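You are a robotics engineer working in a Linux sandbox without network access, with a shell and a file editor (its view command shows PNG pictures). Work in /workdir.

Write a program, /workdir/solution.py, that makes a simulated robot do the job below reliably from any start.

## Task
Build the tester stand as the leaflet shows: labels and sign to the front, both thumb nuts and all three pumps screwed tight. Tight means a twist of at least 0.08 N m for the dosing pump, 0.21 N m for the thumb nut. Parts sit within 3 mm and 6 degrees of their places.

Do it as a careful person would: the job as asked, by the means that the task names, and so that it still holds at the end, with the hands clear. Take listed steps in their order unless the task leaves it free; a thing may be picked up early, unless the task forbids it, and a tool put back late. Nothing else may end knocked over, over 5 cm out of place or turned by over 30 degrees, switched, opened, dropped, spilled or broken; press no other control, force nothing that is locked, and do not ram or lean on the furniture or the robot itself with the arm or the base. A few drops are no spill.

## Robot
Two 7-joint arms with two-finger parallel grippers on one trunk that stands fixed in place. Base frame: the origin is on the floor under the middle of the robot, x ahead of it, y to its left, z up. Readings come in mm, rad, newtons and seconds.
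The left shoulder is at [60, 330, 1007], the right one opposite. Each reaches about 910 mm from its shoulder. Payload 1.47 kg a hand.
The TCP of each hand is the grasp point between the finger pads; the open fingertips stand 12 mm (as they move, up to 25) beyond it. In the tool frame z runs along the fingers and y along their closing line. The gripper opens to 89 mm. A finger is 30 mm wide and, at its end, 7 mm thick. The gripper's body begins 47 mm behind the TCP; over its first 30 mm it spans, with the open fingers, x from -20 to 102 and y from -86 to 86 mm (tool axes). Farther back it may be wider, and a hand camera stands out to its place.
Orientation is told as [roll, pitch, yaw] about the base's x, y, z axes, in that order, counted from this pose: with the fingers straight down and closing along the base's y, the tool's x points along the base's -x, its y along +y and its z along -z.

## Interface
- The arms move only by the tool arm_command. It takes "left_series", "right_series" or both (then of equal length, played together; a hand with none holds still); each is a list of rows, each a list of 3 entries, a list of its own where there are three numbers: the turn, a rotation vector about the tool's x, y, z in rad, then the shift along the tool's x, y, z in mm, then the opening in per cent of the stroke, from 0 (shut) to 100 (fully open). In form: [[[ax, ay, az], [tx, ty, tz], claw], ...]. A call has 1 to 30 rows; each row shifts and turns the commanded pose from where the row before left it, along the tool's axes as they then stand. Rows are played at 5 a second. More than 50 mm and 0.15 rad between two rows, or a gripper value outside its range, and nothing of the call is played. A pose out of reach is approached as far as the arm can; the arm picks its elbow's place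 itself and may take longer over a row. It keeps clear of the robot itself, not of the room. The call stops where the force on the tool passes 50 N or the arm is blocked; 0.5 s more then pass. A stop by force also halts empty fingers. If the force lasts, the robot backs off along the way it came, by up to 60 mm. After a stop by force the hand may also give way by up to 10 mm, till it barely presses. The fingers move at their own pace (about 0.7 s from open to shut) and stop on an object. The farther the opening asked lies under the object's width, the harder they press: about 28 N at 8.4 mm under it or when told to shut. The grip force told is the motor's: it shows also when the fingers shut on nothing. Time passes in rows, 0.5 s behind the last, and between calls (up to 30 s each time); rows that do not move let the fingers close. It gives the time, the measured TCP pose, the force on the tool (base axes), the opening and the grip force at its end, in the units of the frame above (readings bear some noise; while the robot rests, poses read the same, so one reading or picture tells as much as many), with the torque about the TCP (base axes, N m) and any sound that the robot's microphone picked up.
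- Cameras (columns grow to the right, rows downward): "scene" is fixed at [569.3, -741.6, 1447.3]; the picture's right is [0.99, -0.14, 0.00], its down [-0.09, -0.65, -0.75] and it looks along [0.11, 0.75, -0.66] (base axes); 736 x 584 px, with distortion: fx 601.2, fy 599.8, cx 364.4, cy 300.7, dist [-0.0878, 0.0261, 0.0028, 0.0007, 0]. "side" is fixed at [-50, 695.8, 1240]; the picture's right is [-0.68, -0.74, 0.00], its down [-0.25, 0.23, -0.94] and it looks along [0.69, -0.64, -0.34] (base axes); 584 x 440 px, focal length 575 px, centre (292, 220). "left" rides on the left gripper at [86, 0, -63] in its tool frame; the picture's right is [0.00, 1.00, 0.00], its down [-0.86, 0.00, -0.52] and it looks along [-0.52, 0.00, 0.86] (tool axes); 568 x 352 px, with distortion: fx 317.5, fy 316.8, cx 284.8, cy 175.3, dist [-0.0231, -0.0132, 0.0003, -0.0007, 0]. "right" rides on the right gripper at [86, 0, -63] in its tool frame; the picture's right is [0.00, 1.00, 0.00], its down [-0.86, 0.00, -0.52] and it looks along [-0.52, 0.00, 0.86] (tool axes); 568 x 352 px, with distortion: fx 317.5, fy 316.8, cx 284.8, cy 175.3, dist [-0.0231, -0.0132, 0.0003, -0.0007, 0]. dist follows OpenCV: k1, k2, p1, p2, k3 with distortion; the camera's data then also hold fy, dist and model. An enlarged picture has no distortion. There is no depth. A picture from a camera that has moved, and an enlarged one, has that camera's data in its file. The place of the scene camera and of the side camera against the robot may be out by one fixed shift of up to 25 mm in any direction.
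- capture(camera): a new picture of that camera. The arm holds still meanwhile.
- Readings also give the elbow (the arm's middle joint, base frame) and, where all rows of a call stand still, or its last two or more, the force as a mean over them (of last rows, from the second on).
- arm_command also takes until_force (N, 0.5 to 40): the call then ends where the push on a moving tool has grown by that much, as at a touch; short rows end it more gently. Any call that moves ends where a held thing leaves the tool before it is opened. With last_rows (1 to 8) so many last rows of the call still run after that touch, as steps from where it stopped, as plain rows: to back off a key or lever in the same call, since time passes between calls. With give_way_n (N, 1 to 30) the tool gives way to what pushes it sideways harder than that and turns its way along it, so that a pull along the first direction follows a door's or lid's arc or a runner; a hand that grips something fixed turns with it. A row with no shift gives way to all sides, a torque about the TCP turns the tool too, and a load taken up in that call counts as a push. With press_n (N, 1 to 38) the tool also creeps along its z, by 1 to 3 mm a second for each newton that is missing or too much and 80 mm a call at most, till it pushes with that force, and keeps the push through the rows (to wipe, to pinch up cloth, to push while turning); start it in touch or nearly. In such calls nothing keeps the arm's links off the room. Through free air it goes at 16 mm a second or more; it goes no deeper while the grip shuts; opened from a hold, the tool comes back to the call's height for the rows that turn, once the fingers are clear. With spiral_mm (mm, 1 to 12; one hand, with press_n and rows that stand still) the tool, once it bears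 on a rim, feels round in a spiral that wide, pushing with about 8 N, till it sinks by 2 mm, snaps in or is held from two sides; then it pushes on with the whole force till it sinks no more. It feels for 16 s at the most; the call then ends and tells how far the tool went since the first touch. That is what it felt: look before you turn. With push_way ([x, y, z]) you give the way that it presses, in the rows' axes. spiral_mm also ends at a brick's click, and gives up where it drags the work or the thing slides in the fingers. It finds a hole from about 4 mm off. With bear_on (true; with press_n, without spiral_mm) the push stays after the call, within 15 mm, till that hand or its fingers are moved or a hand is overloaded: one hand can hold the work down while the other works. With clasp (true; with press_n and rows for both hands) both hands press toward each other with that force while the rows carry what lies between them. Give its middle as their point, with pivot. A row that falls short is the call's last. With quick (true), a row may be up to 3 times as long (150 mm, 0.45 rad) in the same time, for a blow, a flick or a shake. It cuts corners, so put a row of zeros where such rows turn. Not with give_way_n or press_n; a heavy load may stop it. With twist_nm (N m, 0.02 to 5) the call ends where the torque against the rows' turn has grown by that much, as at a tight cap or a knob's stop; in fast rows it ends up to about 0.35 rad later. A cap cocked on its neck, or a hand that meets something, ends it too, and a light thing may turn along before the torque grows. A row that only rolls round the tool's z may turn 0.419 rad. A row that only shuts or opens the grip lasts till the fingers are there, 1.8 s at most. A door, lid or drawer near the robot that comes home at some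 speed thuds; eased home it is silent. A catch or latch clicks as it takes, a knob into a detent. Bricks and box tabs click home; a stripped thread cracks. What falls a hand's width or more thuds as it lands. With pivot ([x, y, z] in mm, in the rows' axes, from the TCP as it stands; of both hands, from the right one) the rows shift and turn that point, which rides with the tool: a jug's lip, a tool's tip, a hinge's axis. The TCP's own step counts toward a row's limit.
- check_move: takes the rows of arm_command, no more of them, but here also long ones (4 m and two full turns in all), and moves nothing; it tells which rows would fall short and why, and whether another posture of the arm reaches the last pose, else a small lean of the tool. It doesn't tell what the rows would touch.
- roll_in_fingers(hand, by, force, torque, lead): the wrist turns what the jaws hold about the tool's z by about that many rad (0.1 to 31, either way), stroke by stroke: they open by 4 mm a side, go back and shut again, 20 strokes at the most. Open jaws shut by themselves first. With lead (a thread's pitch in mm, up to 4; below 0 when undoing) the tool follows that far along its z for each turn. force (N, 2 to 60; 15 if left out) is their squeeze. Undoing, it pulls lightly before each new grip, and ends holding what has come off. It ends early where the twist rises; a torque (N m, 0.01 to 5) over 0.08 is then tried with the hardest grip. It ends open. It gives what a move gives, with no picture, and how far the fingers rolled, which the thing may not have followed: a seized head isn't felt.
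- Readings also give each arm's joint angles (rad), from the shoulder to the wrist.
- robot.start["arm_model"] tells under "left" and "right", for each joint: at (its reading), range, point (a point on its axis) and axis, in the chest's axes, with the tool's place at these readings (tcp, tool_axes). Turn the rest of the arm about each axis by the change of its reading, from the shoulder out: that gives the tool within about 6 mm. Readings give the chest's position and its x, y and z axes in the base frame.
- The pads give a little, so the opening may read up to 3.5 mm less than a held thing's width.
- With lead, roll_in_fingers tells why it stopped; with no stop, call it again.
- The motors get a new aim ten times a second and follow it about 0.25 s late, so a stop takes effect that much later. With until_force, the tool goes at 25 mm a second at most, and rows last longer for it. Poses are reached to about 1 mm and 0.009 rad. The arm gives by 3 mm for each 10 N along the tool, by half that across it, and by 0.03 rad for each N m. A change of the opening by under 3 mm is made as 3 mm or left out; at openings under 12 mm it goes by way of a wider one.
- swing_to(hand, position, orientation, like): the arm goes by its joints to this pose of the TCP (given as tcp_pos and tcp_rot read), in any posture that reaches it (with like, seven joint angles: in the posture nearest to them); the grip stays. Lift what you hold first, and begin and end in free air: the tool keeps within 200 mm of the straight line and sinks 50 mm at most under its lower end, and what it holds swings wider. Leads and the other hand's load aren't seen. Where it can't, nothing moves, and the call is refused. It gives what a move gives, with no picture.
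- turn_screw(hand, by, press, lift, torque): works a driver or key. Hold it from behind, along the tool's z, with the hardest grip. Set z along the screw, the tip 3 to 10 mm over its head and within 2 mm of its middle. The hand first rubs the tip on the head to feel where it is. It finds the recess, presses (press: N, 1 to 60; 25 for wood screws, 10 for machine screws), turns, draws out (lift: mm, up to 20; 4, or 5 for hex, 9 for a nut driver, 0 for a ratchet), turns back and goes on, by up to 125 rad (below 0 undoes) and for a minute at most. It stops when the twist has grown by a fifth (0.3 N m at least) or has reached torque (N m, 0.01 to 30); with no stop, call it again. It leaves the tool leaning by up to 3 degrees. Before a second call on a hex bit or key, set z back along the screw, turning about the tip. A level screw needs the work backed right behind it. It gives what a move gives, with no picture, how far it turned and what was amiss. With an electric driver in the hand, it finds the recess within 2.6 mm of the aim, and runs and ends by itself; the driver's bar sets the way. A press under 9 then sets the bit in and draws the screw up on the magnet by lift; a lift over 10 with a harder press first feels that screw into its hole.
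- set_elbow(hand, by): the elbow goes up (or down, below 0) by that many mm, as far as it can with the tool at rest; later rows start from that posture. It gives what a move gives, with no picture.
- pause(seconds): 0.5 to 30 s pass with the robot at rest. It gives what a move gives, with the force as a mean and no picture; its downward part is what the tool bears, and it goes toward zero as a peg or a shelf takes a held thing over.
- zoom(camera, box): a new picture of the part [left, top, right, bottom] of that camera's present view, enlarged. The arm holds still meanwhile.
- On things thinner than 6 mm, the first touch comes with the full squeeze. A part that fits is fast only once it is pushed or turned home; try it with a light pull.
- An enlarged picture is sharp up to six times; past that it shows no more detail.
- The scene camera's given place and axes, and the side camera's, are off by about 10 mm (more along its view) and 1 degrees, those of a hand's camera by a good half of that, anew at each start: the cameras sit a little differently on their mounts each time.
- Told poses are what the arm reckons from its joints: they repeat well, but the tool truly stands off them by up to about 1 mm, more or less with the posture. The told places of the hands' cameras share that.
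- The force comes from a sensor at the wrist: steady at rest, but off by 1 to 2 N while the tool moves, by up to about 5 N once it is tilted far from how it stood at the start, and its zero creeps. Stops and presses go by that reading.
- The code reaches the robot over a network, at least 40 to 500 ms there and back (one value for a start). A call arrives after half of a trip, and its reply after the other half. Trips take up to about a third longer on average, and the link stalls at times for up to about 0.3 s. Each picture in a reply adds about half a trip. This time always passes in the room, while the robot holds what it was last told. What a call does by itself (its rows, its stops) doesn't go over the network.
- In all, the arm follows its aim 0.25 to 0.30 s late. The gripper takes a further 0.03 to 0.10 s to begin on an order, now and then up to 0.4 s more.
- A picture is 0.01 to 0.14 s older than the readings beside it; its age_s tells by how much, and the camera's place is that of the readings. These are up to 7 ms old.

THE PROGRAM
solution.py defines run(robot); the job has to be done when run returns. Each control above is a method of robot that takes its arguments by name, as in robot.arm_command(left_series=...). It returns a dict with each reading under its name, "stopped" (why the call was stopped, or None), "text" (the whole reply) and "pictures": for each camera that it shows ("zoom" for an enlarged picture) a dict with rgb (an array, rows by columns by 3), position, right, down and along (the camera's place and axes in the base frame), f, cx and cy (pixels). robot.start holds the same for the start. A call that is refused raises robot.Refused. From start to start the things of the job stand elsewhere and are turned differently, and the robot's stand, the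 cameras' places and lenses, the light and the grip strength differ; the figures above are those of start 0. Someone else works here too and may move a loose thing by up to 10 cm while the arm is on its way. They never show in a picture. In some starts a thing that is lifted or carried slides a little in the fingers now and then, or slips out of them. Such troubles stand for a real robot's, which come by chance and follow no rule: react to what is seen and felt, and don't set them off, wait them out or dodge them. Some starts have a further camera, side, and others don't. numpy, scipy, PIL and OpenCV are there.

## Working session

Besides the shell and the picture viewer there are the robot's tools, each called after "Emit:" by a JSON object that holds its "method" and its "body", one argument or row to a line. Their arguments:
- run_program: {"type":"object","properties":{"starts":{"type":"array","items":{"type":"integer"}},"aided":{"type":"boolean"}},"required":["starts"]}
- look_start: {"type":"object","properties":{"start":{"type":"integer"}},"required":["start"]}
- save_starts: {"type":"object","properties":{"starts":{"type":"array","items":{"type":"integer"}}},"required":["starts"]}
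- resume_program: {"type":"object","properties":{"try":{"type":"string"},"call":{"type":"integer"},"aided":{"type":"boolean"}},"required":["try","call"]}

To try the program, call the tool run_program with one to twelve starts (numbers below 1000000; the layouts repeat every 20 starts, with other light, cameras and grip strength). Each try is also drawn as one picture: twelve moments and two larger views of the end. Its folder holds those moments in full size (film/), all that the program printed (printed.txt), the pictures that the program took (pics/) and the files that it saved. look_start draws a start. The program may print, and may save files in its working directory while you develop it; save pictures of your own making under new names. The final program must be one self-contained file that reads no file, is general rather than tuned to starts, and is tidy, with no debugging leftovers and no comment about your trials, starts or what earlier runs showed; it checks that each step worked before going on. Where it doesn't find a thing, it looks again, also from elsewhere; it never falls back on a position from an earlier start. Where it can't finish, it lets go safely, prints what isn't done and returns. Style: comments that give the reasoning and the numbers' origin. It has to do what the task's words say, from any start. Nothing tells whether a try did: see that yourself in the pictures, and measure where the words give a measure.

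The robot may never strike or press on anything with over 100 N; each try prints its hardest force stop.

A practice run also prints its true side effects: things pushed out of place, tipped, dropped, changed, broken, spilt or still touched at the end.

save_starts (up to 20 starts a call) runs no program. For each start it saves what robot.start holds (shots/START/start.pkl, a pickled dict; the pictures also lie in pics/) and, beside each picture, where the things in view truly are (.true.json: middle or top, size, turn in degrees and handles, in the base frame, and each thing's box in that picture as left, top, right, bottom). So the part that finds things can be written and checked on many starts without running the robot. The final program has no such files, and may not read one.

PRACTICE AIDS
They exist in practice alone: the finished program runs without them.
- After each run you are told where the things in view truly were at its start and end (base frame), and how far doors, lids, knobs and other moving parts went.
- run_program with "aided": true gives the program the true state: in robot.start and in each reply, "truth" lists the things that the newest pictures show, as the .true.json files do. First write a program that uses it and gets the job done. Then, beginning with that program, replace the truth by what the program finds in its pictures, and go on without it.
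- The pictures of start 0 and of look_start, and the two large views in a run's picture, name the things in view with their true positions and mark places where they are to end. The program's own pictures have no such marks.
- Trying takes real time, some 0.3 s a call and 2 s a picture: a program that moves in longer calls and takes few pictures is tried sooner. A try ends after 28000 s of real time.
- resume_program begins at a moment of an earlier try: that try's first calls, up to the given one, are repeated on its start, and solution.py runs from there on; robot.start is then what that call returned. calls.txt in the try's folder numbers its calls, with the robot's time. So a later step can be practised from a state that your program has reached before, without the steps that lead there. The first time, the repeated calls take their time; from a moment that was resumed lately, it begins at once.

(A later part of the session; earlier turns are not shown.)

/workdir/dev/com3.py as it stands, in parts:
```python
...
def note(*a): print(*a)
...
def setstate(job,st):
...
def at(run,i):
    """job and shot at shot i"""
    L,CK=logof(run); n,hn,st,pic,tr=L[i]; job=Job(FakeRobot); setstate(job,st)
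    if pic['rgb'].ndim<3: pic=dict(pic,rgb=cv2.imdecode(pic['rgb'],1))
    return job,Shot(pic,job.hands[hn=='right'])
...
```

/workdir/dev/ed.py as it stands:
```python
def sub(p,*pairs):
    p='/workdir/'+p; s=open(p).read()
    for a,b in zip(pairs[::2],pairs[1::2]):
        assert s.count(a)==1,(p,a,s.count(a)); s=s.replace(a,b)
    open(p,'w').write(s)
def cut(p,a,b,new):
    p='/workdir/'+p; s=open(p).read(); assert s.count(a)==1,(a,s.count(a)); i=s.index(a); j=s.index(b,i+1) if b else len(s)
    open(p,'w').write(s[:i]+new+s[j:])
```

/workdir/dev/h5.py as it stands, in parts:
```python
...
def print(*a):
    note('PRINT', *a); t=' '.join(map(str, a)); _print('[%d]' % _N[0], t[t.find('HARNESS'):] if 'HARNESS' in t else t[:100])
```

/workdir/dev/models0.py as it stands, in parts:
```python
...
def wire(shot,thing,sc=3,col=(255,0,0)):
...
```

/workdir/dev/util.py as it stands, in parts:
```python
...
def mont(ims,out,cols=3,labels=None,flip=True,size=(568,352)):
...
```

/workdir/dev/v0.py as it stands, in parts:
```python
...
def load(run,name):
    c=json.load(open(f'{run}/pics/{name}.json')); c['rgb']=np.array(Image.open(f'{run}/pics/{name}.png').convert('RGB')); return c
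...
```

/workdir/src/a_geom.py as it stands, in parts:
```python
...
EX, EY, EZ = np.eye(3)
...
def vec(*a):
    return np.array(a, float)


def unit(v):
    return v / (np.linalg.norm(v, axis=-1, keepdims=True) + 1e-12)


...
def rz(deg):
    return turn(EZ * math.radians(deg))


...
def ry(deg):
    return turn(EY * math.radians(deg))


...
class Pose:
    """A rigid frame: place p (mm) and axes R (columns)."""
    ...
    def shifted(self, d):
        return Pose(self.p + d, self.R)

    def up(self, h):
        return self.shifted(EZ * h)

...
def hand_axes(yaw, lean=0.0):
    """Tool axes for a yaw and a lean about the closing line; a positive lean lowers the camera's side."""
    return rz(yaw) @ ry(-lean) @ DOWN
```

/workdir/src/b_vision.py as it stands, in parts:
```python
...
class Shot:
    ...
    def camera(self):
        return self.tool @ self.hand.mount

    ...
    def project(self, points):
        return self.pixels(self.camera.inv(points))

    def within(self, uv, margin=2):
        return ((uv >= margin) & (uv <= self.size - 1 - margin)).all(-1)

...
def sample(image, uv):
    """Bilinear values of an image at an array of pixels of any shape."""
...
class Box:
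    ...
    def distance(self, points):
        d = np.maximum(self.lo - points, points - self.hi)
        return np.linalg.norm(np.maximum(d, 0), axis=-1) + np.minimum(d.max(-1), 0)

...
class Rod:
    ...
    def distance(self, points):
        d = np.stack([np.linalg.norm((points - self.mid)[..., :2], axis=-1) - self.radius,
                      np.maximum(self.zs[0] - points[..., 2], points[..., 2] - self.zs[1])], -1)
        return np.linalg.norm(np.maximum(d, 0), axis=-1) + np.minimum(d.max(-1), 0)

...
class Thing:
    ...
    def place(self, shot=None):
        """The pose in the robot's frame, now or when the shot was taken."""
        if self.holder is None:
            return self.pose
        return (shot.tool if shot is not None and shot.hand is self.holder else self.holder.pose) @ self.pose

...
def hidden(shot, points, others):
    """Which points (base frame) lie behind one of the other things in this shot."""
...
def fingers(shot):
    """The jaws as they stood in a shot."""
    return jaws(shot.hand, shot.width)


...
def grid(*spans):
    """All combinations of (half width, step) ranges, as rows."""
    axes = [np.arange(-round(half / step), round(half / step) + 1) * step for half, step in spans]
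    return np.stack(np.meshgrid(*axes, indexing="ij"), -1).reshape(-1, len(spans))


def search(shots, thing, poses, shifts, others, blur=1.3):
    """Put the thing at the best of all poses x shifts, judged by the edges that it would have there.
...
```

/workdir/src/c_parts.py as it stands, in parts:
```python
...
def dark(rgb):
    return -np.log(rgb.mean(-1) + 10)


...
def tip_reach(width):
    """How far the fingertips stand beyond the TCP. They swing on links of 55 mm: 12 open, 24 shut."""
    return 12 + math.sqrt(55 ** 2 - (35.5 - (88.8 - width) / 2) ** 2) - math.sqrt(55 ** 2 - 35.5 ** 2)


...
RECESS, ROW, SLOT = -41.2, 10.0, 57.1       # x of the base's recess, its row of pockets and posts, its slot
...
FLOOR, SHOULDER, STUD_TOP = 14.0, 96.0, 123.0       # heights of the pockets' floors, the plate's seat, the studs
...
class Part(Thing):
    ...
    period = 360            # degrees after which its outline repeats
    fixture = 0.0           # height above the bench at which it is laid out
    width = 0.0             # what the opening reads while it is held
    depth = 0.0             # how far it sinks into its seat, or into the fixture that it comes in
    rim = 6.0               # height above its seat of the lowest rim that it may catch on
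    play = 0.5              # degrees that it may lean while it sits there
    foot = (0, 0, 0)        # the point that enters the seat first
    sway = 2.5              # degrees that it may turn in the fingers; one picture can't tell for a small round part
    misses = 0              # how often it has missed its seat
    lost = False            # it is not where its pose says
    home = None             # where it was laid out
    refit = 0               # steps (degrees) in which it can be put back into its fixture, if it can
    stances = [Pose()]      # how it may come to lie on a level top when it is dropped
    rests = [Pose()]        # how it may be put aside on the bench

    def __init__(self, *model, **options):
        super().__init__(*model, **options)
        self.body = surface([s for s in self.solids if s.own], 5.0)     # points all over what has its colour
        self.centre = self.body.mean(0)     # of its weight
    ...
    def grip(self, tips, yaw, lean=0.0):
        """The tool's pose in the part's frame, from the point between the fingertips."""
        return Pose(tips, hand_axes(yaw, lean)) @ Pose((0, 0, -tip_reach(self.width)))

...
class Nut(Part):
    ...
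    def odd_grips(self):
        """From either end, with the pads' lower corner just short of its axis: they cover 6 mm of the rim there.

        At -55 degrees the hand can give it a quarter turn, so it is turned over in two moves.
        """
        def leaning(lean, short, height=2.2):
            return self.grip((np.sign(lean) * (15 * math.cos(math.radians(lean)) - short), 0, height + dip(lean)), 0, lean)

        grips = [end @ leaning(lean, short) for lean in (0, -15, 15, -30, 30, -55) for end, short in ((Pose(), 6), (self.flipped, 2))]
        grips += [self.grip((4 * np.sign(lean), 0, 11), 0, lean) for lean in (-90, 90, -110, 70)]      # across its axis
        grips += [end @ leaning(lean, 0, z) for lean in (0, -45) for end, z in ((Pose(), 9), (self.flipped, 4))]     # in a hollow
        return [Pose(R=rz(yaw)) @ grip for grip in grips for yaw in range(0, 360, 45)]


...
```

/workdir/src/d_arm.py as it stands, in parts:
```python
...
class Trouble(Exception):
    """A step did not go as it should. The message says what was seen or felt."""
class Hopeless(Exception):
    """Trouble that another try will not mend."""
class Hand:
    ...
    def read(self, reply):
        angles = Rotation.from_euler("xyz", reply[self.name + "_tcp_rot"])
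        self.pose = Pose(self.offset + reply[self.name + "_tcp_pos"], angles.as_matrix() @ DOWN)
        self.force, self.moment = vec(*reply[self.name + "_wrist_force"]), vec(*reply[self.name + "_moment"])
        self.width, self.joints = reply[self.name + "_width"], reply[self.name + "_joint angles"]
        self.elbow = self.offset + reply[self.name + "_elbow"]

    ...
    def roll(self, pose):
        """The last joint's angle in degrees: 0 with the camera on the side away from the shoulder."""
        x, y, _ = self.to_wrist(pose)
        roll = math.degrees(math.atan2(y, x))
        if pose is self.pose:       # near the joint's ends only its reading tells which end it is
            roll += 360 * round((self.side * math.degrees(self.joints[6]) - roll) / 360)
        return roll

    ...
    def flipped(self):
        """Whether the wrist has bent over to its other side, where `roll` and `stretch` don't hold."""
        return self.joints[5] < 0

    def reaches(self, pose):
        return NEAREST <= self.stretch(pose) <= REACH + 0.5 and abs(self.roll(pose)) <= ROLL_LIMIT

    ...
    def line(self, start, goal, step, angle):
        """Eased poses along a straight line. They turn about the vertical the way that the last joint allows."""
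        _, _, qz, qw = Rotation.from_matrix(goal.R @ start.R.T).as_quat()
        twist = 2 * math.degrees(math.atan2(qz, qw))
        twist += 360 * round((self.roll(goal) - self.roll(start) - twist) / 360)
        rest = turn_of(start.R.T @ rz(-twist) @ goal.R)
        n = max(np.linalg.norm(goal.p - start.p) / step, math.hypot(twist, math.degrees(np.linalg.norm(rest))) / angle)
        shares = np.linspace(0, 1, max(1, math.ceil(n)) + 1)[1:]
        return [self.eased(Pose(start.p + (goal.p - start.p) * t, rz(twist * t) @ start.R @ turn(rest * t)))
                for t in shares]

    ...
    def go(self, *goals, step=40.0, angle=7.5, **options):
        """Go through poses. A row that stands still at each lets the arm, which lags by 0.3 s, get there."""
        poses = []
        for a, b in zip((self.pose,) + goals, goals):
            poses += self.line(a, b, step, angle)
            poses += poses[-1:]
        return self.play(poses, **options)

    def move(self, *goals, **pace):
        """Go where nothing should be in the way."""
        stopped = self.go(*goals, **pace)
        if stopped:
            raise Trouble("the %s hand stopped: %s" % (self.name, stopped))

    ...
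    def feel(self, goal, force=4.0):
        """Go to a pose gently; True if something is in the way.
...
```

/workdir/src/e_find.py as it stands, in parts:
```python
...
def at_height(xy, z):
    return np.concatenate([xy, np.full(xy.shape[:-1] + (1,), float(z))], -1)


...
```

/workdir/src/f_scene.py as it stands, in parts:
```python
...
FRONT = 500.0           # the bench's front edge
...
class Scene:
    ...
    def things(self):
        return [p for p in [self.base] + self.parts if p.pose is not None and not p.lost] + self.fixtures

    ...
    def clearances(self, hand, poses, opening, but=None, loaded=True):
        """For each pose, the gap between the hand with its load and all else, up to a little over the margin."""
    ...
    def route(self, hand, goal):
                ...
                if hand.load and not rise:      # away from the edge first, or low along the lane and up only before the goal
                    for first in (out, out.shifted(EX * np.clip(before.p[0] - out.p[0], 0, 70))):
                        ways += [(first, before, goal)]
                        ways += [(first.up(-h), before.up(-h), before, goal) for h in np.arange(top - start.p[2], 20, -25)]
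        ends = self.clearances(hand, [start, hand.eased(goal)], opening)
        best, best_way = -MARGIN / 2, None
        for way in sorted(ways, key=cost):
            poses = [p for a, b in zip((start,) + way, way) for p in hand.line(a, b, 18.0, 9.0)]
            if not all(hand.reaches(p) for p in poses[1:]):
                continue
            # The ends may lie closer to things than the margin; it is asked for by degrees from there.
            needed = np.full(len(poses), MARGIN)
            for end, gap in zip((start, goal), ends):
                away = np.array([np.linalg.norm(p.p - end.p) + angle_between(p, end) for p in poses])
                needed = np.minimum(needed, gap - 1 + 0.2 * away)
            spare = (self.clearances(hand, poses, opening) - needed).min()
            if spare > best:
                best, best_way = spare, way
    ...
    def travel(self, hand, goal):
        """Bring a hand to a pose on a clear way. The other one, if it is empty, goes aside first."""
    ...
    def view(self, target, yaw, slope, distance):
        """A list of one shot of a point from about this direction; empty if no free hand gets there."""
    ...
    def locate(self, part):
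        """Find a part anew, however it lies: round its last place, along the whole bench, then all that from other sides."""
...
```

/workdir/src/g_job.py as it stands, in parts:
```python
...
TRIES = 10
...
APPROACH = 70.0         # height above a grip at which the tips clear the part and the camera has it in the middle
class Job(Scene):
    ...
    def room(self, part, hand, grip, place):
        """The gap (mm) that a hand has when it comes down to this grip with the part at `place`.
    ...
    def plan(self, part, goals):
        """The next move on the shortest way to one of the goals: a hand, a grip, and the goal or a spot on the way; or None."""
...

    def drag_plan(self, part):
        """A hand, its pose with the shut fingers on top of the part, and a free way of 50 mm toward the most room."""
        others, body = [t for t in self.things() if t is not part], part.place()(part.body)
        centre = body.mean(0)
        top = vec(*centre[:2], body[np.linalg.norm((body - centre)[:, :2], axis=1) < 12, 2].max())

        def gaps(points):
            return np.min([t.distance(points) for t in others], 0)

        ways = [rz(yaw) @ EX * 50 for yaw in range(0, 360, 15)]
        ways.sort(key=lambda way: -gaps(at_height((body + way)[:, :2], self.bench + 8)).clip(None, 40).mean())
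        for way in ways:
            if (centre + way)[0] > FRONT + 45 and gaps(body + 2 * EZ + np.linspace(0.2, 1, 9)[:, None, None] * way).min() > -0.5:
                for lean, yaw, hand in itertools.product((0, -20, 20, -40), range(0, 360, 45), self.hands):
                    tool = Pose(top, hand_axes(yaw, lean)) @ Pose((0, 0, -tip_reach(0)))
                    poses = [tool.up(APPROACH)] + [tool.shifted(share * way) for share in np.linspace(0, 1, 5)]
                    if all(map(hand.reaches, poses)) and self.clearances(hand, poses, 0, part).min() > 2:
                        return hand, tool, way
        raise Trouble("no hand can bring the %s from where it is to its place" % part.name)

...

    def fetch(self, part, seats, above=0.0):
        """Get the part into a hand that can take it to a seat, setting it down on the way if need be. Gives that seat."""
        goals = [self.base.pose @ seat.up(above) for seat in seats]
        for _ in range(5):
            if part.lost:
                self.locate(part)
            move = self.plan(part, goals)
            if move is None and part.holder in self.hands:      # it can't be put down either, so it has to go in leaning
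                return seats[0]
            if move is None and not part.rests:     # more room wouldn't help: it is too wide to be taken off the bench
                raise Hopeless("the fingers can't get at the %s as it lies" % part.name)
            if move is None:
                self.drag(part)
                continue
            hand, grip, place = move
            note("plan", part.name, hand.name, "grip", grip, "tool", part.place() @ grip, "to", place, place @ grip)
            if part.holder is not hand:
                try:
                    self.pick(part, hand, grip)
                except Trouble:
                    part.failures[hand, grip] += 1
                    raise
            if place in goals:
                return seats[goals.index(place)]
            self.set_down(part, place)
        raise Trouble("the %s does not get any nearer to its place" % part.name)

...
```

```bash
cd /workdir && for s in 213 216; do grep -E 'HARNESS|LOCATE|found|drag|PRINT' runs/073_start$s/trace.txt | cut -c1-170 | head -8; done; for s in 217 200; do grep -E 'HARNESS|LOCATE|found|drag|PRINT' runs/073_start$s/trace.txt | cut -c1-170 | grep -n -A3 'nut' | head -24; done
```

```text
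   # PRINT trouble: the right hand stopped: HARNESS drop at [ 610. -133.  822.]
   # ==== LOCATE 0 drip tray call 40 shot 12
   # found drip tray (606.4, -227.6, 757.2; yaw -174.0, tilt 89.9) [-1.  -0.1  0. ]
   # drag right (597.5, -228.5, 799.5; yaw 45.0, tilt 0.0) [ 35.36 -35.36   0.  ]
   # ==== LOCATE 1 drip tray call 57 shot 17
   # found drip tray (624.9, -264.9, 757.0; yaw 6.2, tilt 89.9) [ 1.   0.1 -0. ]
   # drag right (633.9, -264.0, 799.3; yaw 45.0, tilt 0.0) [ 25.  -43.3   0. ]
   # ==== LOCATE 2 drip tray call 78 shot 23
   # PRINT trouble: the right hand stopped: HARNESS drop at [610.  32. 822.]
   # ==== LOCATE 0 drip tray call 37 shot 11
   # found drip tray (582.2, -52.3, 758.9; yaw -2.3, tilt 89.8) [ 1. -0.  0.]
   # drag left (591.2, -52.7, 801.2; yaw -0.0, tilt 0.0) [-12.94  48.3    0.  ]
   # ==== LOCATE 1 drip tray call 56 shot 16
   # found drip tray (571.5, -5.8, 758.6; yaw 177.8, tilt 90.0) [ 1. -0.  0.]
   # drag left (580.5, -6.1, 800.9; yaw -0.0, tilt 0.0) [ -0. -50.   0.]
   # ==== LOCATE 2 drip tray call 74 shot 21
11:   # ==== LOCATE 3 thumb nut call 230 shot 46
12:   # found thumb nut (649.7, -13.3, 772.0; yaw -7.9, tilt 90.0) [ 1.  -0.1 -0. ]
13-   # drag left (658.7, -14.6, 810.0; yaw -0.0, tilt 0.0) [ 0. 50.  0.]
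14:   # ==== LOCATE 4 thumb nut call 249 shot 50
15:   # found thumb nut (651.7, -2.9, 772.0; yaw -6.7, tilt 90.0) [ 1.  -0.1 -0. ]
16-   # drag left (660.8, -4.0, 810.0; yaw -0.0, tilt 0.0) [ 0. 50.  0.]
17:   # ==== LOCATE 5 thumb nut call 267 shot 54
18:   # found thumb nut (653.4, 17.9, 771.8; yaw -6.0, tilt 89.9) [ 1.  -0.1 -0. ]
19-   # drag left (662.5, 17.0, 809.8; yaw -0.0, tilt 0.0) [ 0. 50.  0.]
20:   # ==== LOCATE 6 thumb nut call 281 shot 57
21:   # found thumb nut (655.1, 28.1, 771.8; yaw -4.2, tilt 89.9) [ 1.  -0.1 -0. ]
22-   # drag left (664.2, 27.4, 809.8; yaw -0.0, tilt 0.0) [ 0. 50.  0.]
23:   # ==== LOCATE 7 thumb nut call 295 shot 60
24:   # found thumb nut (656.9, 38.8, 771.4; yaw -3.8, tilt 85.0) [ 1.  -0.1 -0.1]
25-   # drag left (666.0, 38.2, 809.0; yaw -0.0, tilt 0.0) [-12.94 -48.3    0.  ]
26:   # PRINT trouble: the thumb nut does not get any nearer to its place
27:   # ==== LOCATE 8 thumb nut call 311 shot 63
28:   # found thumb nut (650.3, 25.5, 771.8; yaw -3.2, tilt 90.0) [ 1.  -0.1 -0. ]
29-   # drag left (659.4, 25.0, 809.9; yaw -0.0, tilt 0.0) [ 0. 50.  0.]
30:   # ==== LOCATE 9 thumb nut call 325 shot 66
31:   # found thumb nut (650.7, 36.9, 772.1; yaw -2.7, tilt 89.9) [ 1. -0. -0.]
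32-   # drag left (659.8, 36.5, 810.1; yaw -0.0, tilt 0.0) [ -0. -50.   0.]
33:   # ==== LOCATE 10 thumb nut call 340 shot 69
34:   # found thumb nut (651.6, 24.8, 771.9; yaw -2.0, tilt 90.0) [ 1. -0. -0.]
16:   # ==== LOCATE 5 thumb nut call 282 shot 62
17:   # found thumb nut (585.2, -296.9, 738.6; yaw 1.8, tilt 0.0) [0. 0. 1.]
18-   # PRINT trouble: the left hand stopped: HARNESS drop at [660.  27. 898.]
19:   # ==== LOCATE 6 thumb nut call 325 shot 71
20:   # found thumb nut (651.6, -30.1, 770.3; yaw -20.1, tilt 90.0) [ 0.9 -0.3 -0. ]
21-   # drag left (660.2, -33.2, 808.3; yaw -0.0, tilt 0.0) [ 0. 50.  0.]
22:   # ==== LOCATE 7 thumb nut call 341 shot 74
23:   # found thumb nut (656.2, -23.6, 767.2; yaw -7.4, tilt 89.8) [ 1.  -0.1 -0. ]
24:   # PRINT trouble: no hand can bring the thumb nut from where it is to its place
25:   # ==== LOCATE 8 thumb nut call 350 shot 77
26:   # found thumb nut (656.0, -23.2, 768.1; yaw -7.9, tilt 88.2) [ 1.  -0.1 -0. ]
27-   # drag left (665.0, -24.4, 806.0; yaw -0.0, tilt 0.0) [-12.94  48.3    0.  ]
28:   # ==== LOCATE 9 thumb nut call 365 shot 80
29:   # found thumb nut (655.4, -13.8, 767.8; yaw -4.9, tilt 89.3) [ 1.  -0.1 -0. ]
30-   # drag left (664.5, -14.6, 805.7; yaw -0.0, tilt 0.0) [-12.94  48.3    0.  ]
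31:   # ==== LOCATE 10 thumb nut call 380 shot 83
32:   # found thumb nut (653.0, -3.3, 770.0; yaw -4.9, tilt 90.0) [ 1.  -0.1  0. ]
33-   # drag left (662.1, -4.1, 808.0; yaw -0.0, tilt 0.0) [ 0. 50.  0.]
34:   # ==== LOCATE 11 thumb nut call 399 shot 87
35:   # found thumb nut (653.6, 7.1, 769.8; yaw -3.6, tilt 90.0) [ 1.  -0.1 -0. ]
36-   # drag left (662.7, 6.5, 807.8; yaw -0.0, tilt 0.0) [ 0. 50.  0.]
37:   # ==== LOCATE 12 thumb nut call 418 shot 91
38:   # found thumb nut (656.6, 16.9, 769.2; yaw -2.0, tilt 86.4) [ 1.  -0.   0.1]
39-   # drag left (665.8, 16.6, 808.3; yaw -0.0, tilt 0.0) [-12.94  48.3    0.  ]
```

```bash
cd /workdir && cat > /tmp/t2.py <<'E'
exec(open('/workdir/dev/com3.py').read())
ims=[]
for run,ids in (('073_start213',(14,15,16)),('073_start216',(13,14,15))):
    for i in ids:
        j,s=at(run,i); ims.append(wire(s,[],sc=2))
mont(ims,'pics/m.png',cols=2,labels=list(range(6)),flip=False,size=(852,528))
E
python3 /tmp/t2.py
```

```text
(no output)
```

View /workdir/pics/m.png

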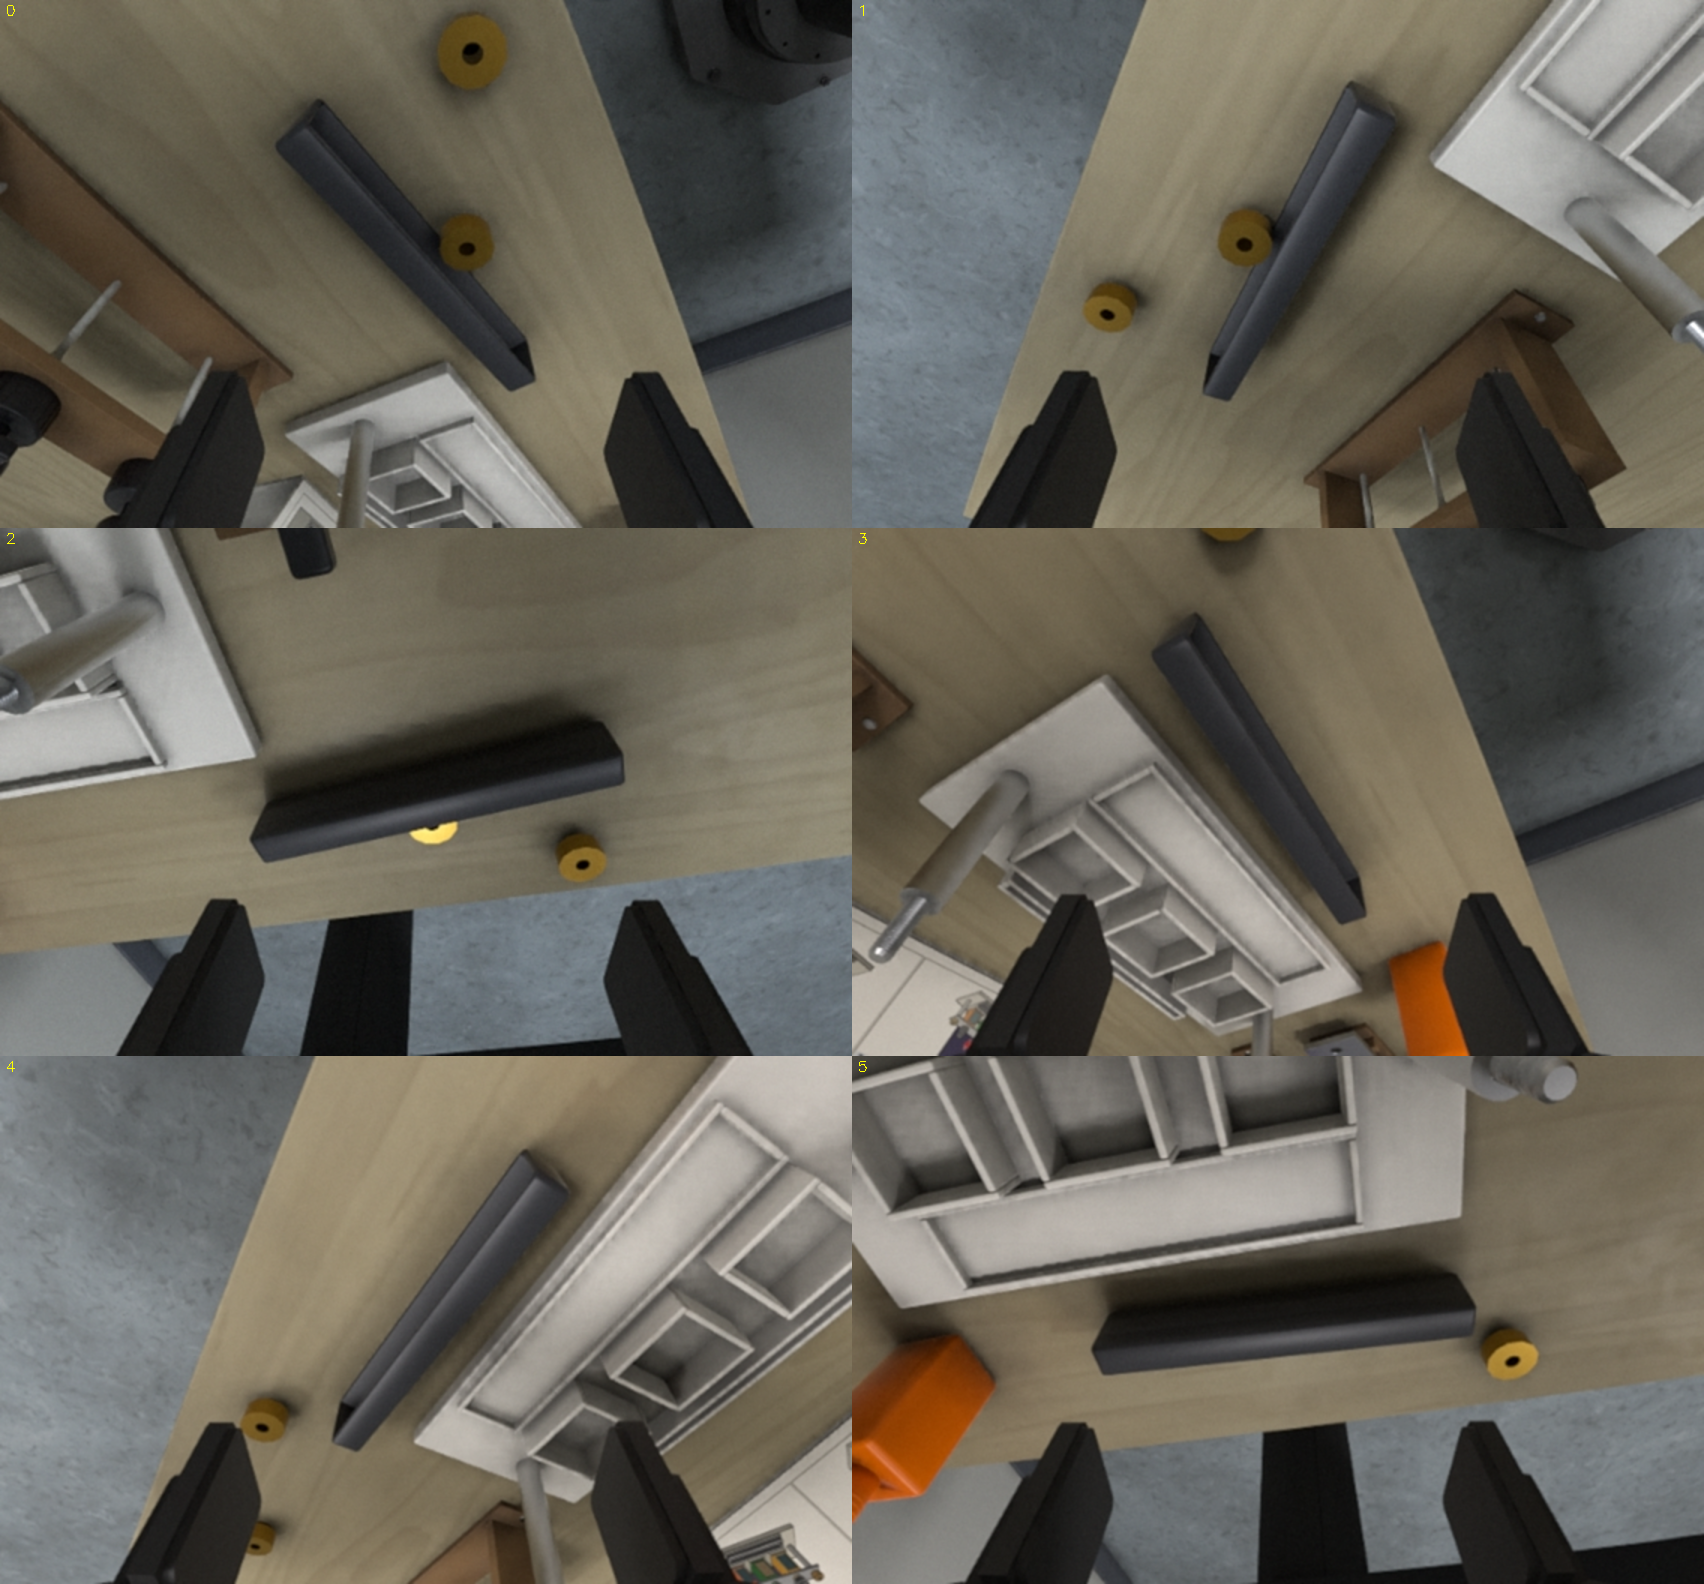

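```bash
cd /workdir && cat > /tmp/t3.py <<'E'
exec(open('/workdir/dev/com3.py').read())
import re
for run in ('073_start213','073_start216'):
    t=open(f'/workdir/runs/{run}/trace.txt').read().split('\n')
    last=[];n=0
    for l in t:
        m=re.search(r'capt . shot (\d+)',l)
        if m: last.append(int(m.group(1)))
        if l.startswith('   # found drip') and n<14:
            n+=1
            LK=pickle.load(open(f'/workdir/runs/{run}/loc.pkl','rb'))
            nxt=LK[n][1]; 
            pose=Pose(*nxt['parts'][6][0])
            out=[]
            for i in last[-3:]:
                j,s=at(run,i); tray=j.tray
                for k,P in enumerate((pose,pose@Pose(2*tray.middle,ry(180)))):
                    face=P(at_height(grid((13,1),(90,1)),18)); facing=unit(s.camera.p-face.mean(0))@P.R[:,2]
                    if facing>0.1:
                        uv=s.project(face); ok=s.within(uv)&~hidden(s,face,[o for o in j.things() if o is not tray]+[fingers(s)])
                        v=dark(cv2.GaussianBlur(s.rgb,(0,0),0.8)); v=sample(v.astype(np.float32),uv)
                        g=v.reshape(27,181)
                        out.append('%s f%.2f ok%.2f sd%.3f iq%.3f'%('OPEN' if P.R[0,2]<0 else 'shut',facing,ok.mean(),v[ok].std(),np.diff(np.quantile(v[ok],[.03,.97]))[0]))
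            print(run[-3:],pose,out)
E
python3 /tmp/t3.py
```

```text
213 (606.4, -227.6, 757.2; yaw -174.0, tilt 89.9) ['OPEN f0.32 ok0.96 sd0.216 iq0.835', 'OPEN f0.19 ok0.96 sd0.330 iq1.213', 'shut f0.52 ok1.00 sd0.145 iq0.615']
213 (624.9, -264.9, 757.0; yaw 6.2, tilt 89.9) ['OPEN f0.32 ok1.00 sd0.226 iq0.971', 'OPEN f0.19 ok1.00 sd0.237 iq1.051', 'shut f0.52 ok1.00 sd0.145 iq0.610']
213 (649.9, -307.7, 757.2; yaw -173.3, tilt 89.9) ['OPEN f0.32 ok1.00 sd0.251 iq1.038', 'OPEN f0.19 ok1.00 sd0.197 iq0.895', 'shut f0.53 ok0.88 sd0.148 iq0.578']
213 (656.2, -353.0, 757.1; yaw -173.2, tilt 89.9) ['OPEN f0.32 ok1.00 sd0.249 iq1.049', 'OPEN f0.19 ok1.00 sd0.208 iq0.940', 'shut f0.52 ok0.91 sd0.155 iq0.605']
213 (662.7, -313.1, 757.3; yaw 6.7, tilt 89.9) ['OPEN f0.32 ok1.00 sd0.180 iq0.821', 'OPEN f0.19 ok1.00 sd0.241 iq1.057', 'shut f0.54 ok0.68 sd0.290 iq1.275']
213 (638.9, -357.0, 757.2; yaw -173.2, tilt 90.0) ['OPEN f0.32 ok1.00 sd0.188 iq0.853', 'OPEN f0.19 ok1.00 sd0.223 iq0.990', 'shut f0.53 ok0.91 sd0.152 iq0.606']
213 (665.7, -313.8, 757.3; yaw 7.0, tilt 89.9) ['OPEN f0.33 ok1.00 sd0.171 iq0.739', 'OPEN f0.19 ok1.00 sd0.227 iq0.990', 'shut f0.54 ok0.61 sd0.347 iq1.193']
213 (659.5, -355.6, 756.9; yaw -173.0, tilt 90.0) ['OPEN f0.32 ok1.00 sd0.181 iq0.800', 'OPEN f0.18 ok1.00 sd0.219 iq0.975', 'shut f0.53 ok0.90 sd0.151 iq0.616']
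213 (654.9, -312.7, 757.1; yaw 7.6, tilt 89.8) ['OPEN f0.33 ok1.00 sd0.187 iq0.801', 'OPEN f0.18 ok1.00 sd0.233 iq1.012', 'shut f0.52 ok0.79 sd0.168 iq0.641']
213 (630.7, -357.0, 757.3; yaw 7.5, tilt 89.9) ['OPEN f0.33 ok1.00 sd0.183 iq0.831', 'OPEN f0.18 ok1.00 sd0.229 iq1.011', 'shut f0.53 ok1.00 sd0.138 iq0.582']
213 (657.2, -315.7, 757.0; yaw 8.3, tilt 89.9) ['OPEN f0.34 ok1.00 sd0.190 iq0.822', 'OPEN f0.17 ok1.00 sd0.244 iq1.040', 'shut f0.52 ok0.73 sd0.220 iq0.773']
213 (634.7, -358.8, 757.4; yaw 8.2, tilt 90.0) ['OPEN f0.34 ok1.00 sd0.182 iq0.806', 'OPEN f0.18 ok1.00 sd0.236 iq1.033', 'shut f0.52 ok0.96 sd0.148 iq0.626']
213 (677.7, -313.6, 757.0; yaw -171.8, tilt 89.8) ['OPEN f0.33 ok1.00 sd0.186 iq0.813', 'OPEN f0.18 ok1.00 sd0.241 iq1.035', 'shut f0.52 ok0.65 sd0.308 iq1.133']
213 (637.6, -357.9, 757.2; yaw 8.0, tilt 89.9) ['OPEN f0.34 ok1.00 sd0.181 iq0.781', 'OPEN f0.18 ok1.00 sd0.227 iq0.990', 'shut f0.52 ok0.92 sd0.158 iq0.645']
216 (582.2, -52.3, 758.9; yaw -2.3, tilt 89.8) ['OPEN f0.23 ok1.00 sd0.133 iq0.599', 'OPEN f0.27 ok1.00 sd0.283 iq1.196', 'shut f0.55 ok1.00 sd0.144 iq0.499']
216 (571.5, -5.8, 758.6; yaw 177.8, tilt 90.0) ['OPEN f0.24 ok1.00 sd0.220 iq0.928', 'OPEN f0.27 ok1.00 sd0.272 iq1.124', 'shut f0.54 ok1.00 sd0.156 iq0.586']
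216 (590.8, -55.8, 758.4; yaw -2.1, tilt 90.0) ['OPEN f0.24 ok1.00 sd0.200 iq0.892', 'OPEN f0.27 ok1.00 sd0.264 iq1.135', 'shut f0.54 ok1.00 sd0.143 iq0.520']
216 (561.9, -9.3, 758.6; yaw 177.9, tilt 89.9) ['OPEN f0.24 ok1.00 sd0.185 iq0.866', 'OPEN f0.27 ok1.00 sd0.273 iq1.189', 'shut f0.55 ok1.00 sd0.137 iq0.505']
216 (577.7, -58.7, 758.6; yaw -2.1, tilt 90.0) ['OPEN f0.24 ok1.00 sd0.183 iq0.858', 'OPEN f0.27 ok1.00 sd0.260 iq1.134', 'shut f0.55 ok1.00 sd0.140 iq0.494']
216 (566.2, -12.5, 758.4; yaw -2.1, tilt 90.0) ['OPEN f0.24 ok1.00 sd0.192 iq0.880', 'OPEN f0.27 ok1.00 sd0.266 iq1.187', 'shut f0.54 ok1.00 sd0.138 iq0.524']
216 (584.7, -63.5, 759.1; yaw 177.8, tilt 90.0) ['OPEN f0.24 ok1.00 sd0.175 iq0.809', 'OPEN f0.28 ok1.00 sd0.278 iq1.206', 'shut f0.55 ok1.00 sd0.136 iq0.499']
216 (585.9, -14.9, 758.8; yaw -2.3, tilt 89.9) ['OPEN f0.24 ok1.00 sd0.179 iq0.818', 'OPEN f0.27 ok1.00 sd0.253 iq1.136', 'shut f0.54 ok1.00 sd0.144 iq0.533']
216 (569.4, -64.0, 759.0; yaw -2.3, tilt 89.9) ['OPEN f0.23 ok1.00 sd0.177 iq0.829', 'OPEN f0.28 ok1.00 sd0.265 iq1.158', 'shut f0.55 ok1.00 sd0.141 iq0.504']
216 (571.2, -15.9, 758.7; yaw -2.2, tilt 90.0) ['OPEN f0.24 ok1.00 sd0.175 iq0.796', 'OPEN f0.28 ok1.00 sd0.256 iq1.098', 'shut f0.54 ok1.00 sd0.144 iq0.518']
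216 (571.9, -65.2, 758.6; yaw -2.4, tilt 90.0) ['OPEN f0.24 ok1.00 sd0.175 iq0.829', 'OPEN f0.27 ok1.00 sd0.277 iq1.194', 'shut f0.55 ok1.00 sd0.139 iq0.505']
216 (560.3, -19.5, 758.6; yaw -2.3, tilt 90.0) ['OPEN f0.24 ok1.00 sd0.184 iq0.861', 'OPEN f0.28 ok1.00 sd0.263 iq1.149', 'shut f0.54 ok1.00 sd0.134 iq0.513']
216 (591.4, -68.2, 758.6; yaw 177.6, tilt 90.0) ['OPEN f0.23 ok1.00 sd0.176 iq0.805', 'OPEN f0.28 ok1.00 sd0.275 iq1.167', 'shut f0.55 ok1.00 sd0.137 iq0.491']
216 (562.5, -20.7, 758.6; yaw -2.4, tilt 90.0) ['OPEN f0.23 ok1.00 sd0.185 iq0.836', 'OPEN f0.28 ok1.00 sd0.265 iq1.148', 'shut f0.55 ok1.00 sd0.136 iq0.504']
```

```bash
cd /workdir && cat > dev/x32.py <<'E'
def experiment(job):
    tray=job.tray
    job.locate(tray)
    for P in (tray.pose,tray.pose@Pose(2*tray.middle,ry(180))):
        x,y,_=-P.R[:,2]
        for slope in (45,60):
            shots=job.view(P((0,0,18)),math.degrees(math.atan2(y,x)),slope,230)
            for s in shots:
                face=P(at_height(grid((18,1),(80,2)),18)); uv=s.project(face)
                v=np.median(sample(dark(s.rgb).astype(np.float32),uv).reshape(37,-1),1)
                _print(np.round(P.R[:,2],1),slope,len(_LOG)-1,np.round(100*(v-v.mean())).astype(int).tolist())
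E
python3 dev/res.py 073_start216 L0 dev/x32.py; grep -n -A8 "^def grid" src/b_vision.py
```

```text
2336 solution.py
resume 073_start216 call 37 [37, 56, 74, 92, 110, 132, 150, 168, 186, 206, 226, 246, 264, 284, 302, 322, 339, 357, 374, 392, 411, 429, 446, 464, 481, 501, 518, 536, 553, 571, 590, 608, 626, 644, 662, 682, 700, 718, 736, 754, 774, 792, 810, 828]
356:def grid(*spans):
357-    """All combinations of (half width, step) ranges, as rows."""
358-    axes = [np.arange(-round(half / step), round(half / step) + 1) * step for half, step in spans]
359-    return np.stack(np.meshgrid(*axes, indexing="ij"), -1).reshape(-1, len(spans))
360-
361-
362-def search(shots, thing, poses, shifts, others, blur=1.3):
363-    """Put the thing at the best of all poses x shifts, judged by the edges that it would have there.
364-
```

Emit:
{"method": "resume_program", "body": {
  "try": "073_start216",
  "call": 37
}}

```text
start 216: the program ran to its end; ended at 145 s after 18 calls; force stops 0; side effects: none; picture: runs/075_start216/film.png
truly, at the start (base frame, mm): tester bottle middle [578.0, 288.0, 792.0], turned -100.0 degrees; tester bottle middle [595.0, 357.0, 792.0], turned -98.0 degrees; tester bottle middle [583.0, 154.0, 792.0], turned -88.0 degrees; locking plate middle [685.0, 330.0, 758.0], turned -90.0 degrees; drip tray middle [680.0, -269.0, 749.0], turned -89.0 degrees; tester sign middle [770.0, 290.0, 841.0], turned -90.0 degrees; dosing pump middle [748.0, -230.0, 812.0], turned -90.0 degrees; dosing pump middle [748.0, -300.0, 812.0], turned -90.0 degrees; dosing pump middle [748.0, -370.0, 812.0], turned -90.0 degrees; thumb nut middle [541.0, -176.0, 748.0], turned -105.0 degrees; thumb nut middle [581.0, -315.0, 748.0],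 turned -68.0 degrees; tester stand base middle [700.0, 0.0, 801.0], turned -90.0 degrees
truly, at the end (base frame, mm): tester bottle middle [578.0, 288.0, 792.0], turned -100.0 degrees; tester bottle middle [595.0, 357.0, 792.0], turned -98.0 degrees; tester bottle middle [583.0, 154.0, 792.0], turned -88.0 degrees; locking plate middle [685.0, 330.0, 758.0], turned -90.0 degrees; drip tray middle [591.0, -52.0, 758.0], turned -92.0 degrees; tester sign middle [770.0, 290.0, 841.0], turned -90.0 degrees; dosing pump middle [748.0, -230.0, 812.0], turned -90.0 degrees; dosing pump middle [748.0, -300.0, 812.0], turned -90.0 degrees; dosing pump middle [748.0, -370.0, 812.0], turned -90.0 degrees; thumb nut middle [541.0, -176.0, 748.0], turned -105.0 degrees; thumb nut middle [581.0, -315.0, 748.0], turned -68.0 degrees; tester stand base middle [700.0, 0.0, 801.0], turned -90.0 degrees; leaflet middle [997.0, -101.0, 873.0], turned -80.0 degrees
[-1.  0.  0.] 45 5 [-38, -10, 25, 51, 54, 51, 46, 39, 33, 28, 25, 24, 23, 23, 26, 28, 28, 10, -24, -39, -24, -1, 5, 3, -3, -7, -10, -14, -17, -19, -27, -38, -42, -31, -36, -65, -76]
[-1.  0.  0.] 60 6 [-70, -37, 8, 44, 51, 45, 39, 34, 31, 29, 28, 26, 24, 20, 17, 12, 10, 10, 10, 10, 12, 14, 5, -30, -48, -18, 1, -1, -6, -9, -11, -18, -40, -37, -25, -55, -75]
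[ 1. -0. -0.] 45 7 [6, 6, 22, 43, 48, 42, 37, 31, 26, 22, 19, 16, 14, 12, 9, 5, 0, -4, -7, -8, -6, -6, -7, -10, -13, -16, -16, -13, -13, -17, -21, -23, -27, -31, -35, -38, -48]
calls 18 shots 8 wall 49
```

```bash
cd /workdir && python3 - <<'E'
exec(open('/workdir/dev/ed.py').read())
sub('src/d_arm.py',
'''        twist += 360 * round((self.roll(goal) - self.roll(start) - twist) / 360)
''','''        if not self.flipped:
            twist += 360 * round((self.roll(goal) - self.roll(start) - twist) / 360)
''',
'''        return self.joints[5] < 0
''','''        return self.joints[5] < 0 or abs(self.joints[4]) > 2
''')
sub('src/f_scene.py',
'''            if not all(hand.reaches(p) for p in poses[1:]):
''','''            if not (hand.flipped or all(map(hand.reaches, poses[1:]))):
''')
sub('src/c_parts.py',
'''        grips += [end @ leaning(lean, 0, z) for lean in (0, -45) for end, z in ((Pose(), 9), (self.flipped, 4))]     # in a hollow
''','''        # In a hollow, flat or on its edge, by as much of it as stands out.
        grips += [end @ leaning(lean, 0, z) for lean in (0, -45) for end, z in ((Pose(), 9), (self.flipped, 4))]
        grips += [self.grip((-short * np.sign(lean), 0, 11), 0, lean) for short in (0, 2, 4) for lean in (-90, 90)]
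''',
'''    misses = 0              # how often it has missed its seat
''','''    misses = 0              # how often it has missed its seat
    pushes = 0              # how often it has been pushed about for want of a grip
''')
cut('src/g_job.py','    def drag_plan(self, part):','    def fetch(self','''    def reach_in(self, part, point, ways):
        """Bring shut fingers over a point from which one of these ways is free. Gives the hand, its pose at the point, the way."""
        for way, lean, yaw, hand in itertools.product(ways, (0, -20, 20, -40), range(0, 360, 45), self.hands):
            tool = Pose(point, hand_axes(yaw, lean)) @ Pose((0, 0, -tip_reach(0)))
            poses = [tool.up(APPROACH)] + [tool.shifted(share * way) for share in np.linspace(0, 1, 5)]
            if all(map(hand.reaches, poses)) and self.clearances(hand, poses, 0, part).min() > 2:
                note("push", hand.name, tool, way)
                hand.opening = 0.0
                self.travel(hand, tool.up(APPROACH))
                return hand, tool, way
        raise Trouble("no hand can bring the %s from where it is to its place" % part.name)

    def drag(self, part):
        """Draw a part 50 mm toward the most room. The pads, set on its top, grip it better than the bench does."""
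        others, body = [t for t in self.things() if t is not part], part.place()(part.body)
        centre = body.mean(0)
        top = vec(*centre[:2], body[np.linalg.norm((body - centre)[:, :2], axis=1) < 12, 2].max())

        def gaps(points):
            return np.min([t.distance(points) for t in others], 0)

        def free(way):
            return (centre + way)[0] > FRONT + 45 and gaps(body + 2 * EZ + np.linspace(0.2, 1, 9)[:, None, None] * way).min() > -0.5

        ways = [rz(yaw) @ EX * 50 for yaw in range(0, 360, 15)]
        ways.sort(key=lambda way: -gaps(at_height((body + way)[:, :2], self.bench + 8)).clip(None, 40).mean())
        hand, tool, way = self.reach_in(part, top, filter(free, ways))
        if hand.feel(tool.up(-6)):
            hand.go(hand.pose.shifted(way), step=5.0, press_n=5.0, push_way=(hand.pose.R.T @ -EZ).tolist())
        hand.move(hand.pose.up(APPROACH), step=20.0)

    def tip_over(self, tray):
        """Push a tray that lies on its side over onto its bottom, by the upper rim of its open side."""
        def sharpest_step(pose):
            """In tone, across the face: 0.05 to a mm on the bottom, 0.3 inside, where the floor meets a wall."""
            face, (x, y, _) = pose(at_height(grid((12, 1), (80, 2)), tray.hi[2])), -pose.R[:, 2]
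            for shot in self.view(face.mean(0), math.degrees(math.atan2(y, x)), 45, 230):
                return np.abs(np.diff(np.median(sample(dark(shot.rgb), shot.project(face)).reshape(25, -1), 1))).max()
            return 0.15

        tray.pose = max(tray.pose, tray.pose @ Pose(2 * tray.middle, ry(180)), key=sharpest_step)
        # From where the fingers clear it however they are turned, till the rim has gone 25 mm: it falls after 12.
        way = unit(tray.pose.R[:, 2] * vec(-1, -1, 0))
        hand, tool, way = self.reach_in(tray, tray.pose((0, 0, tray.hi[2])) + 11 * EZ - 22 * way, [40 * way])
        if not hand.feel(tool):
            hand.feel(tool.shifted(way))
        hand.move(hand.pose.up(APPROACH), step=20.0)

    def dislodge(self, part):
        """Push a part that no grip fits, as it lies, to where one may."""
        part.pushes += 1
        if part.pushes > TRIES or not part.rests:       # without rests, it is too wide to be taken off the bench anyway
            raise Hopeless("the fingers can't get at the %s as it lies" % part.name)
        part.failures.clear()
        try:
            (self.tip_over if part is self.tray and part.pose.tilt > 60 else self.drag)(part)
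        finally:
            part.lost = True

''')
sub('src/g_job.py',
'''            if move is None and not part.rests:     # more room wouldn't help: it is too wide to be taken off the bench
                raise Hopeless("the fingers can't get at the %s as it lies" % part.name)
            if move is None:
                self.drag(part)
''','''            if move is None:
                self.dislodge(part)
''')
E
cat > /tmp/t4.py <<'E'
exec(open('/workdir/dev/com3.py').read())
import time
for run,ks in (('073_start217',(4,6,9)),('073_start200',(7,8,9,10,11))):
  for k in ks:
    n,st=pickle.load(open(f'/workdir/runs/{run}/loc.pkl','rb'))[k]
    job=Job(FakeRobot); setstate(job,st)
    nut=[q for q in job.nuts if q.lost][0]; nut.lost=False
    y=126 if any(q.holder is job.base for q in job.nuts) else -126
    goals=[job.base.pose@Pose((ROW,y,SHOULDER+5+7.5),rz(yaw)) for yaw in range(-180,180,30)]
    t=time.time(); m=job.plan(nut,goals)
    print(run,k,nut.pose,m and (m[0].name,m[1],nut.pose@m[1],m[2],job.room(nut,m[0],m[1],nut.pose)),round(time.time()-t))
E
dev/b.sh; head -20 dev/com2.py; python3 /tmp/t4.py
```

```text
2323 solution.py
import sys,json,glob,time,pickle
exec(open('/workdir/dev/util.py').read())
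for _f in sorted(glob.glob('/workdir/src/*.py')): exec(compile(open(_f).read(),_f,'exec'))
class FakeHand:
    def __init__(s,name):
        s.name=name; s.width=88.8; s.side=1 if name=='left' else -1
        a=math.radians(31.144)
        s.told_mount=Pose([86.2,0,-62.4],np.array([[0,1,0],[-math.cos(a),0,-math.sin(a)],[-math.sin(a),0,math.cos(a)]]).T); s.mount=s.told_mount; s.pose=Pose()
def mstr(H): return '%s %s'%(H.mount.p-H.told_mount.p,np.degrees(turn_of(H.mount.R@H.told_mount.R.T)))
def loadlog(f):
    H={n:FakeHand(n) for n in ('left','right')}; out=[]
    for tag,n,p,R,w,c in pickle.load(open(f,'rb')):
        H[n].width=w; H[n].pose=Pose(p,R); s=Shot(c,H[n]); s.tag=tag; s.pic=c; out.append(s)
    return H,out
def truth(k):
    th={}
    for f in glob.glob(f'/workdir/shots/{k%20}/pics/*.true.json'):
        for t in json.load(open(f))['things']: th[(t['name'],tuple(t['centre']))]=t
    T=[t for k,t in sorted(th.items())]; out=[]
    bs=sorted([t for t in T if 'bottle' in t['name']],key=lambda t:t['centre'][1])
073_start217 4 (649.7, -13.3, 772.0; yaw -7.9, tilt 90.0) None 27
073_start217 6 (653.4, 17.9, 771.8; yaw -6.0, tilt 89.9) None 27
073_start217 9 (650.3, 25.5, 771.8; yaw -3.2, tilt 90.0) ('left', (-26.8, 0.0, 11.0; yaw -0.0, tilt 90.0), (661.3, 24.9, 798.7; yaw -3.2, tilt 0.0), (544.0, 214.0, 756.3; yaw 45.0, tilt 90.0), np.float64(0.8231481562127101)) 9
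073_start200 7 (651.6, -30.1, 770.3; yaw -20.1, tilt 90.0) None 27
073_start200 8 (656.2, -23.6, 767.2; yaw -7.4, tilt 89.8) None 26
073_start200 9 (656.0, -23.2, 768.1; yaw -7.9, tilt 88.2) None 27
073_start200 10 (655.4, -13.8, 767.8; yaw -4.9, tilt 89.3) None 30
073_start200 11 (653.0, -3.3, 770.0; yaw -4.9, tilt 90.0) None 29
```

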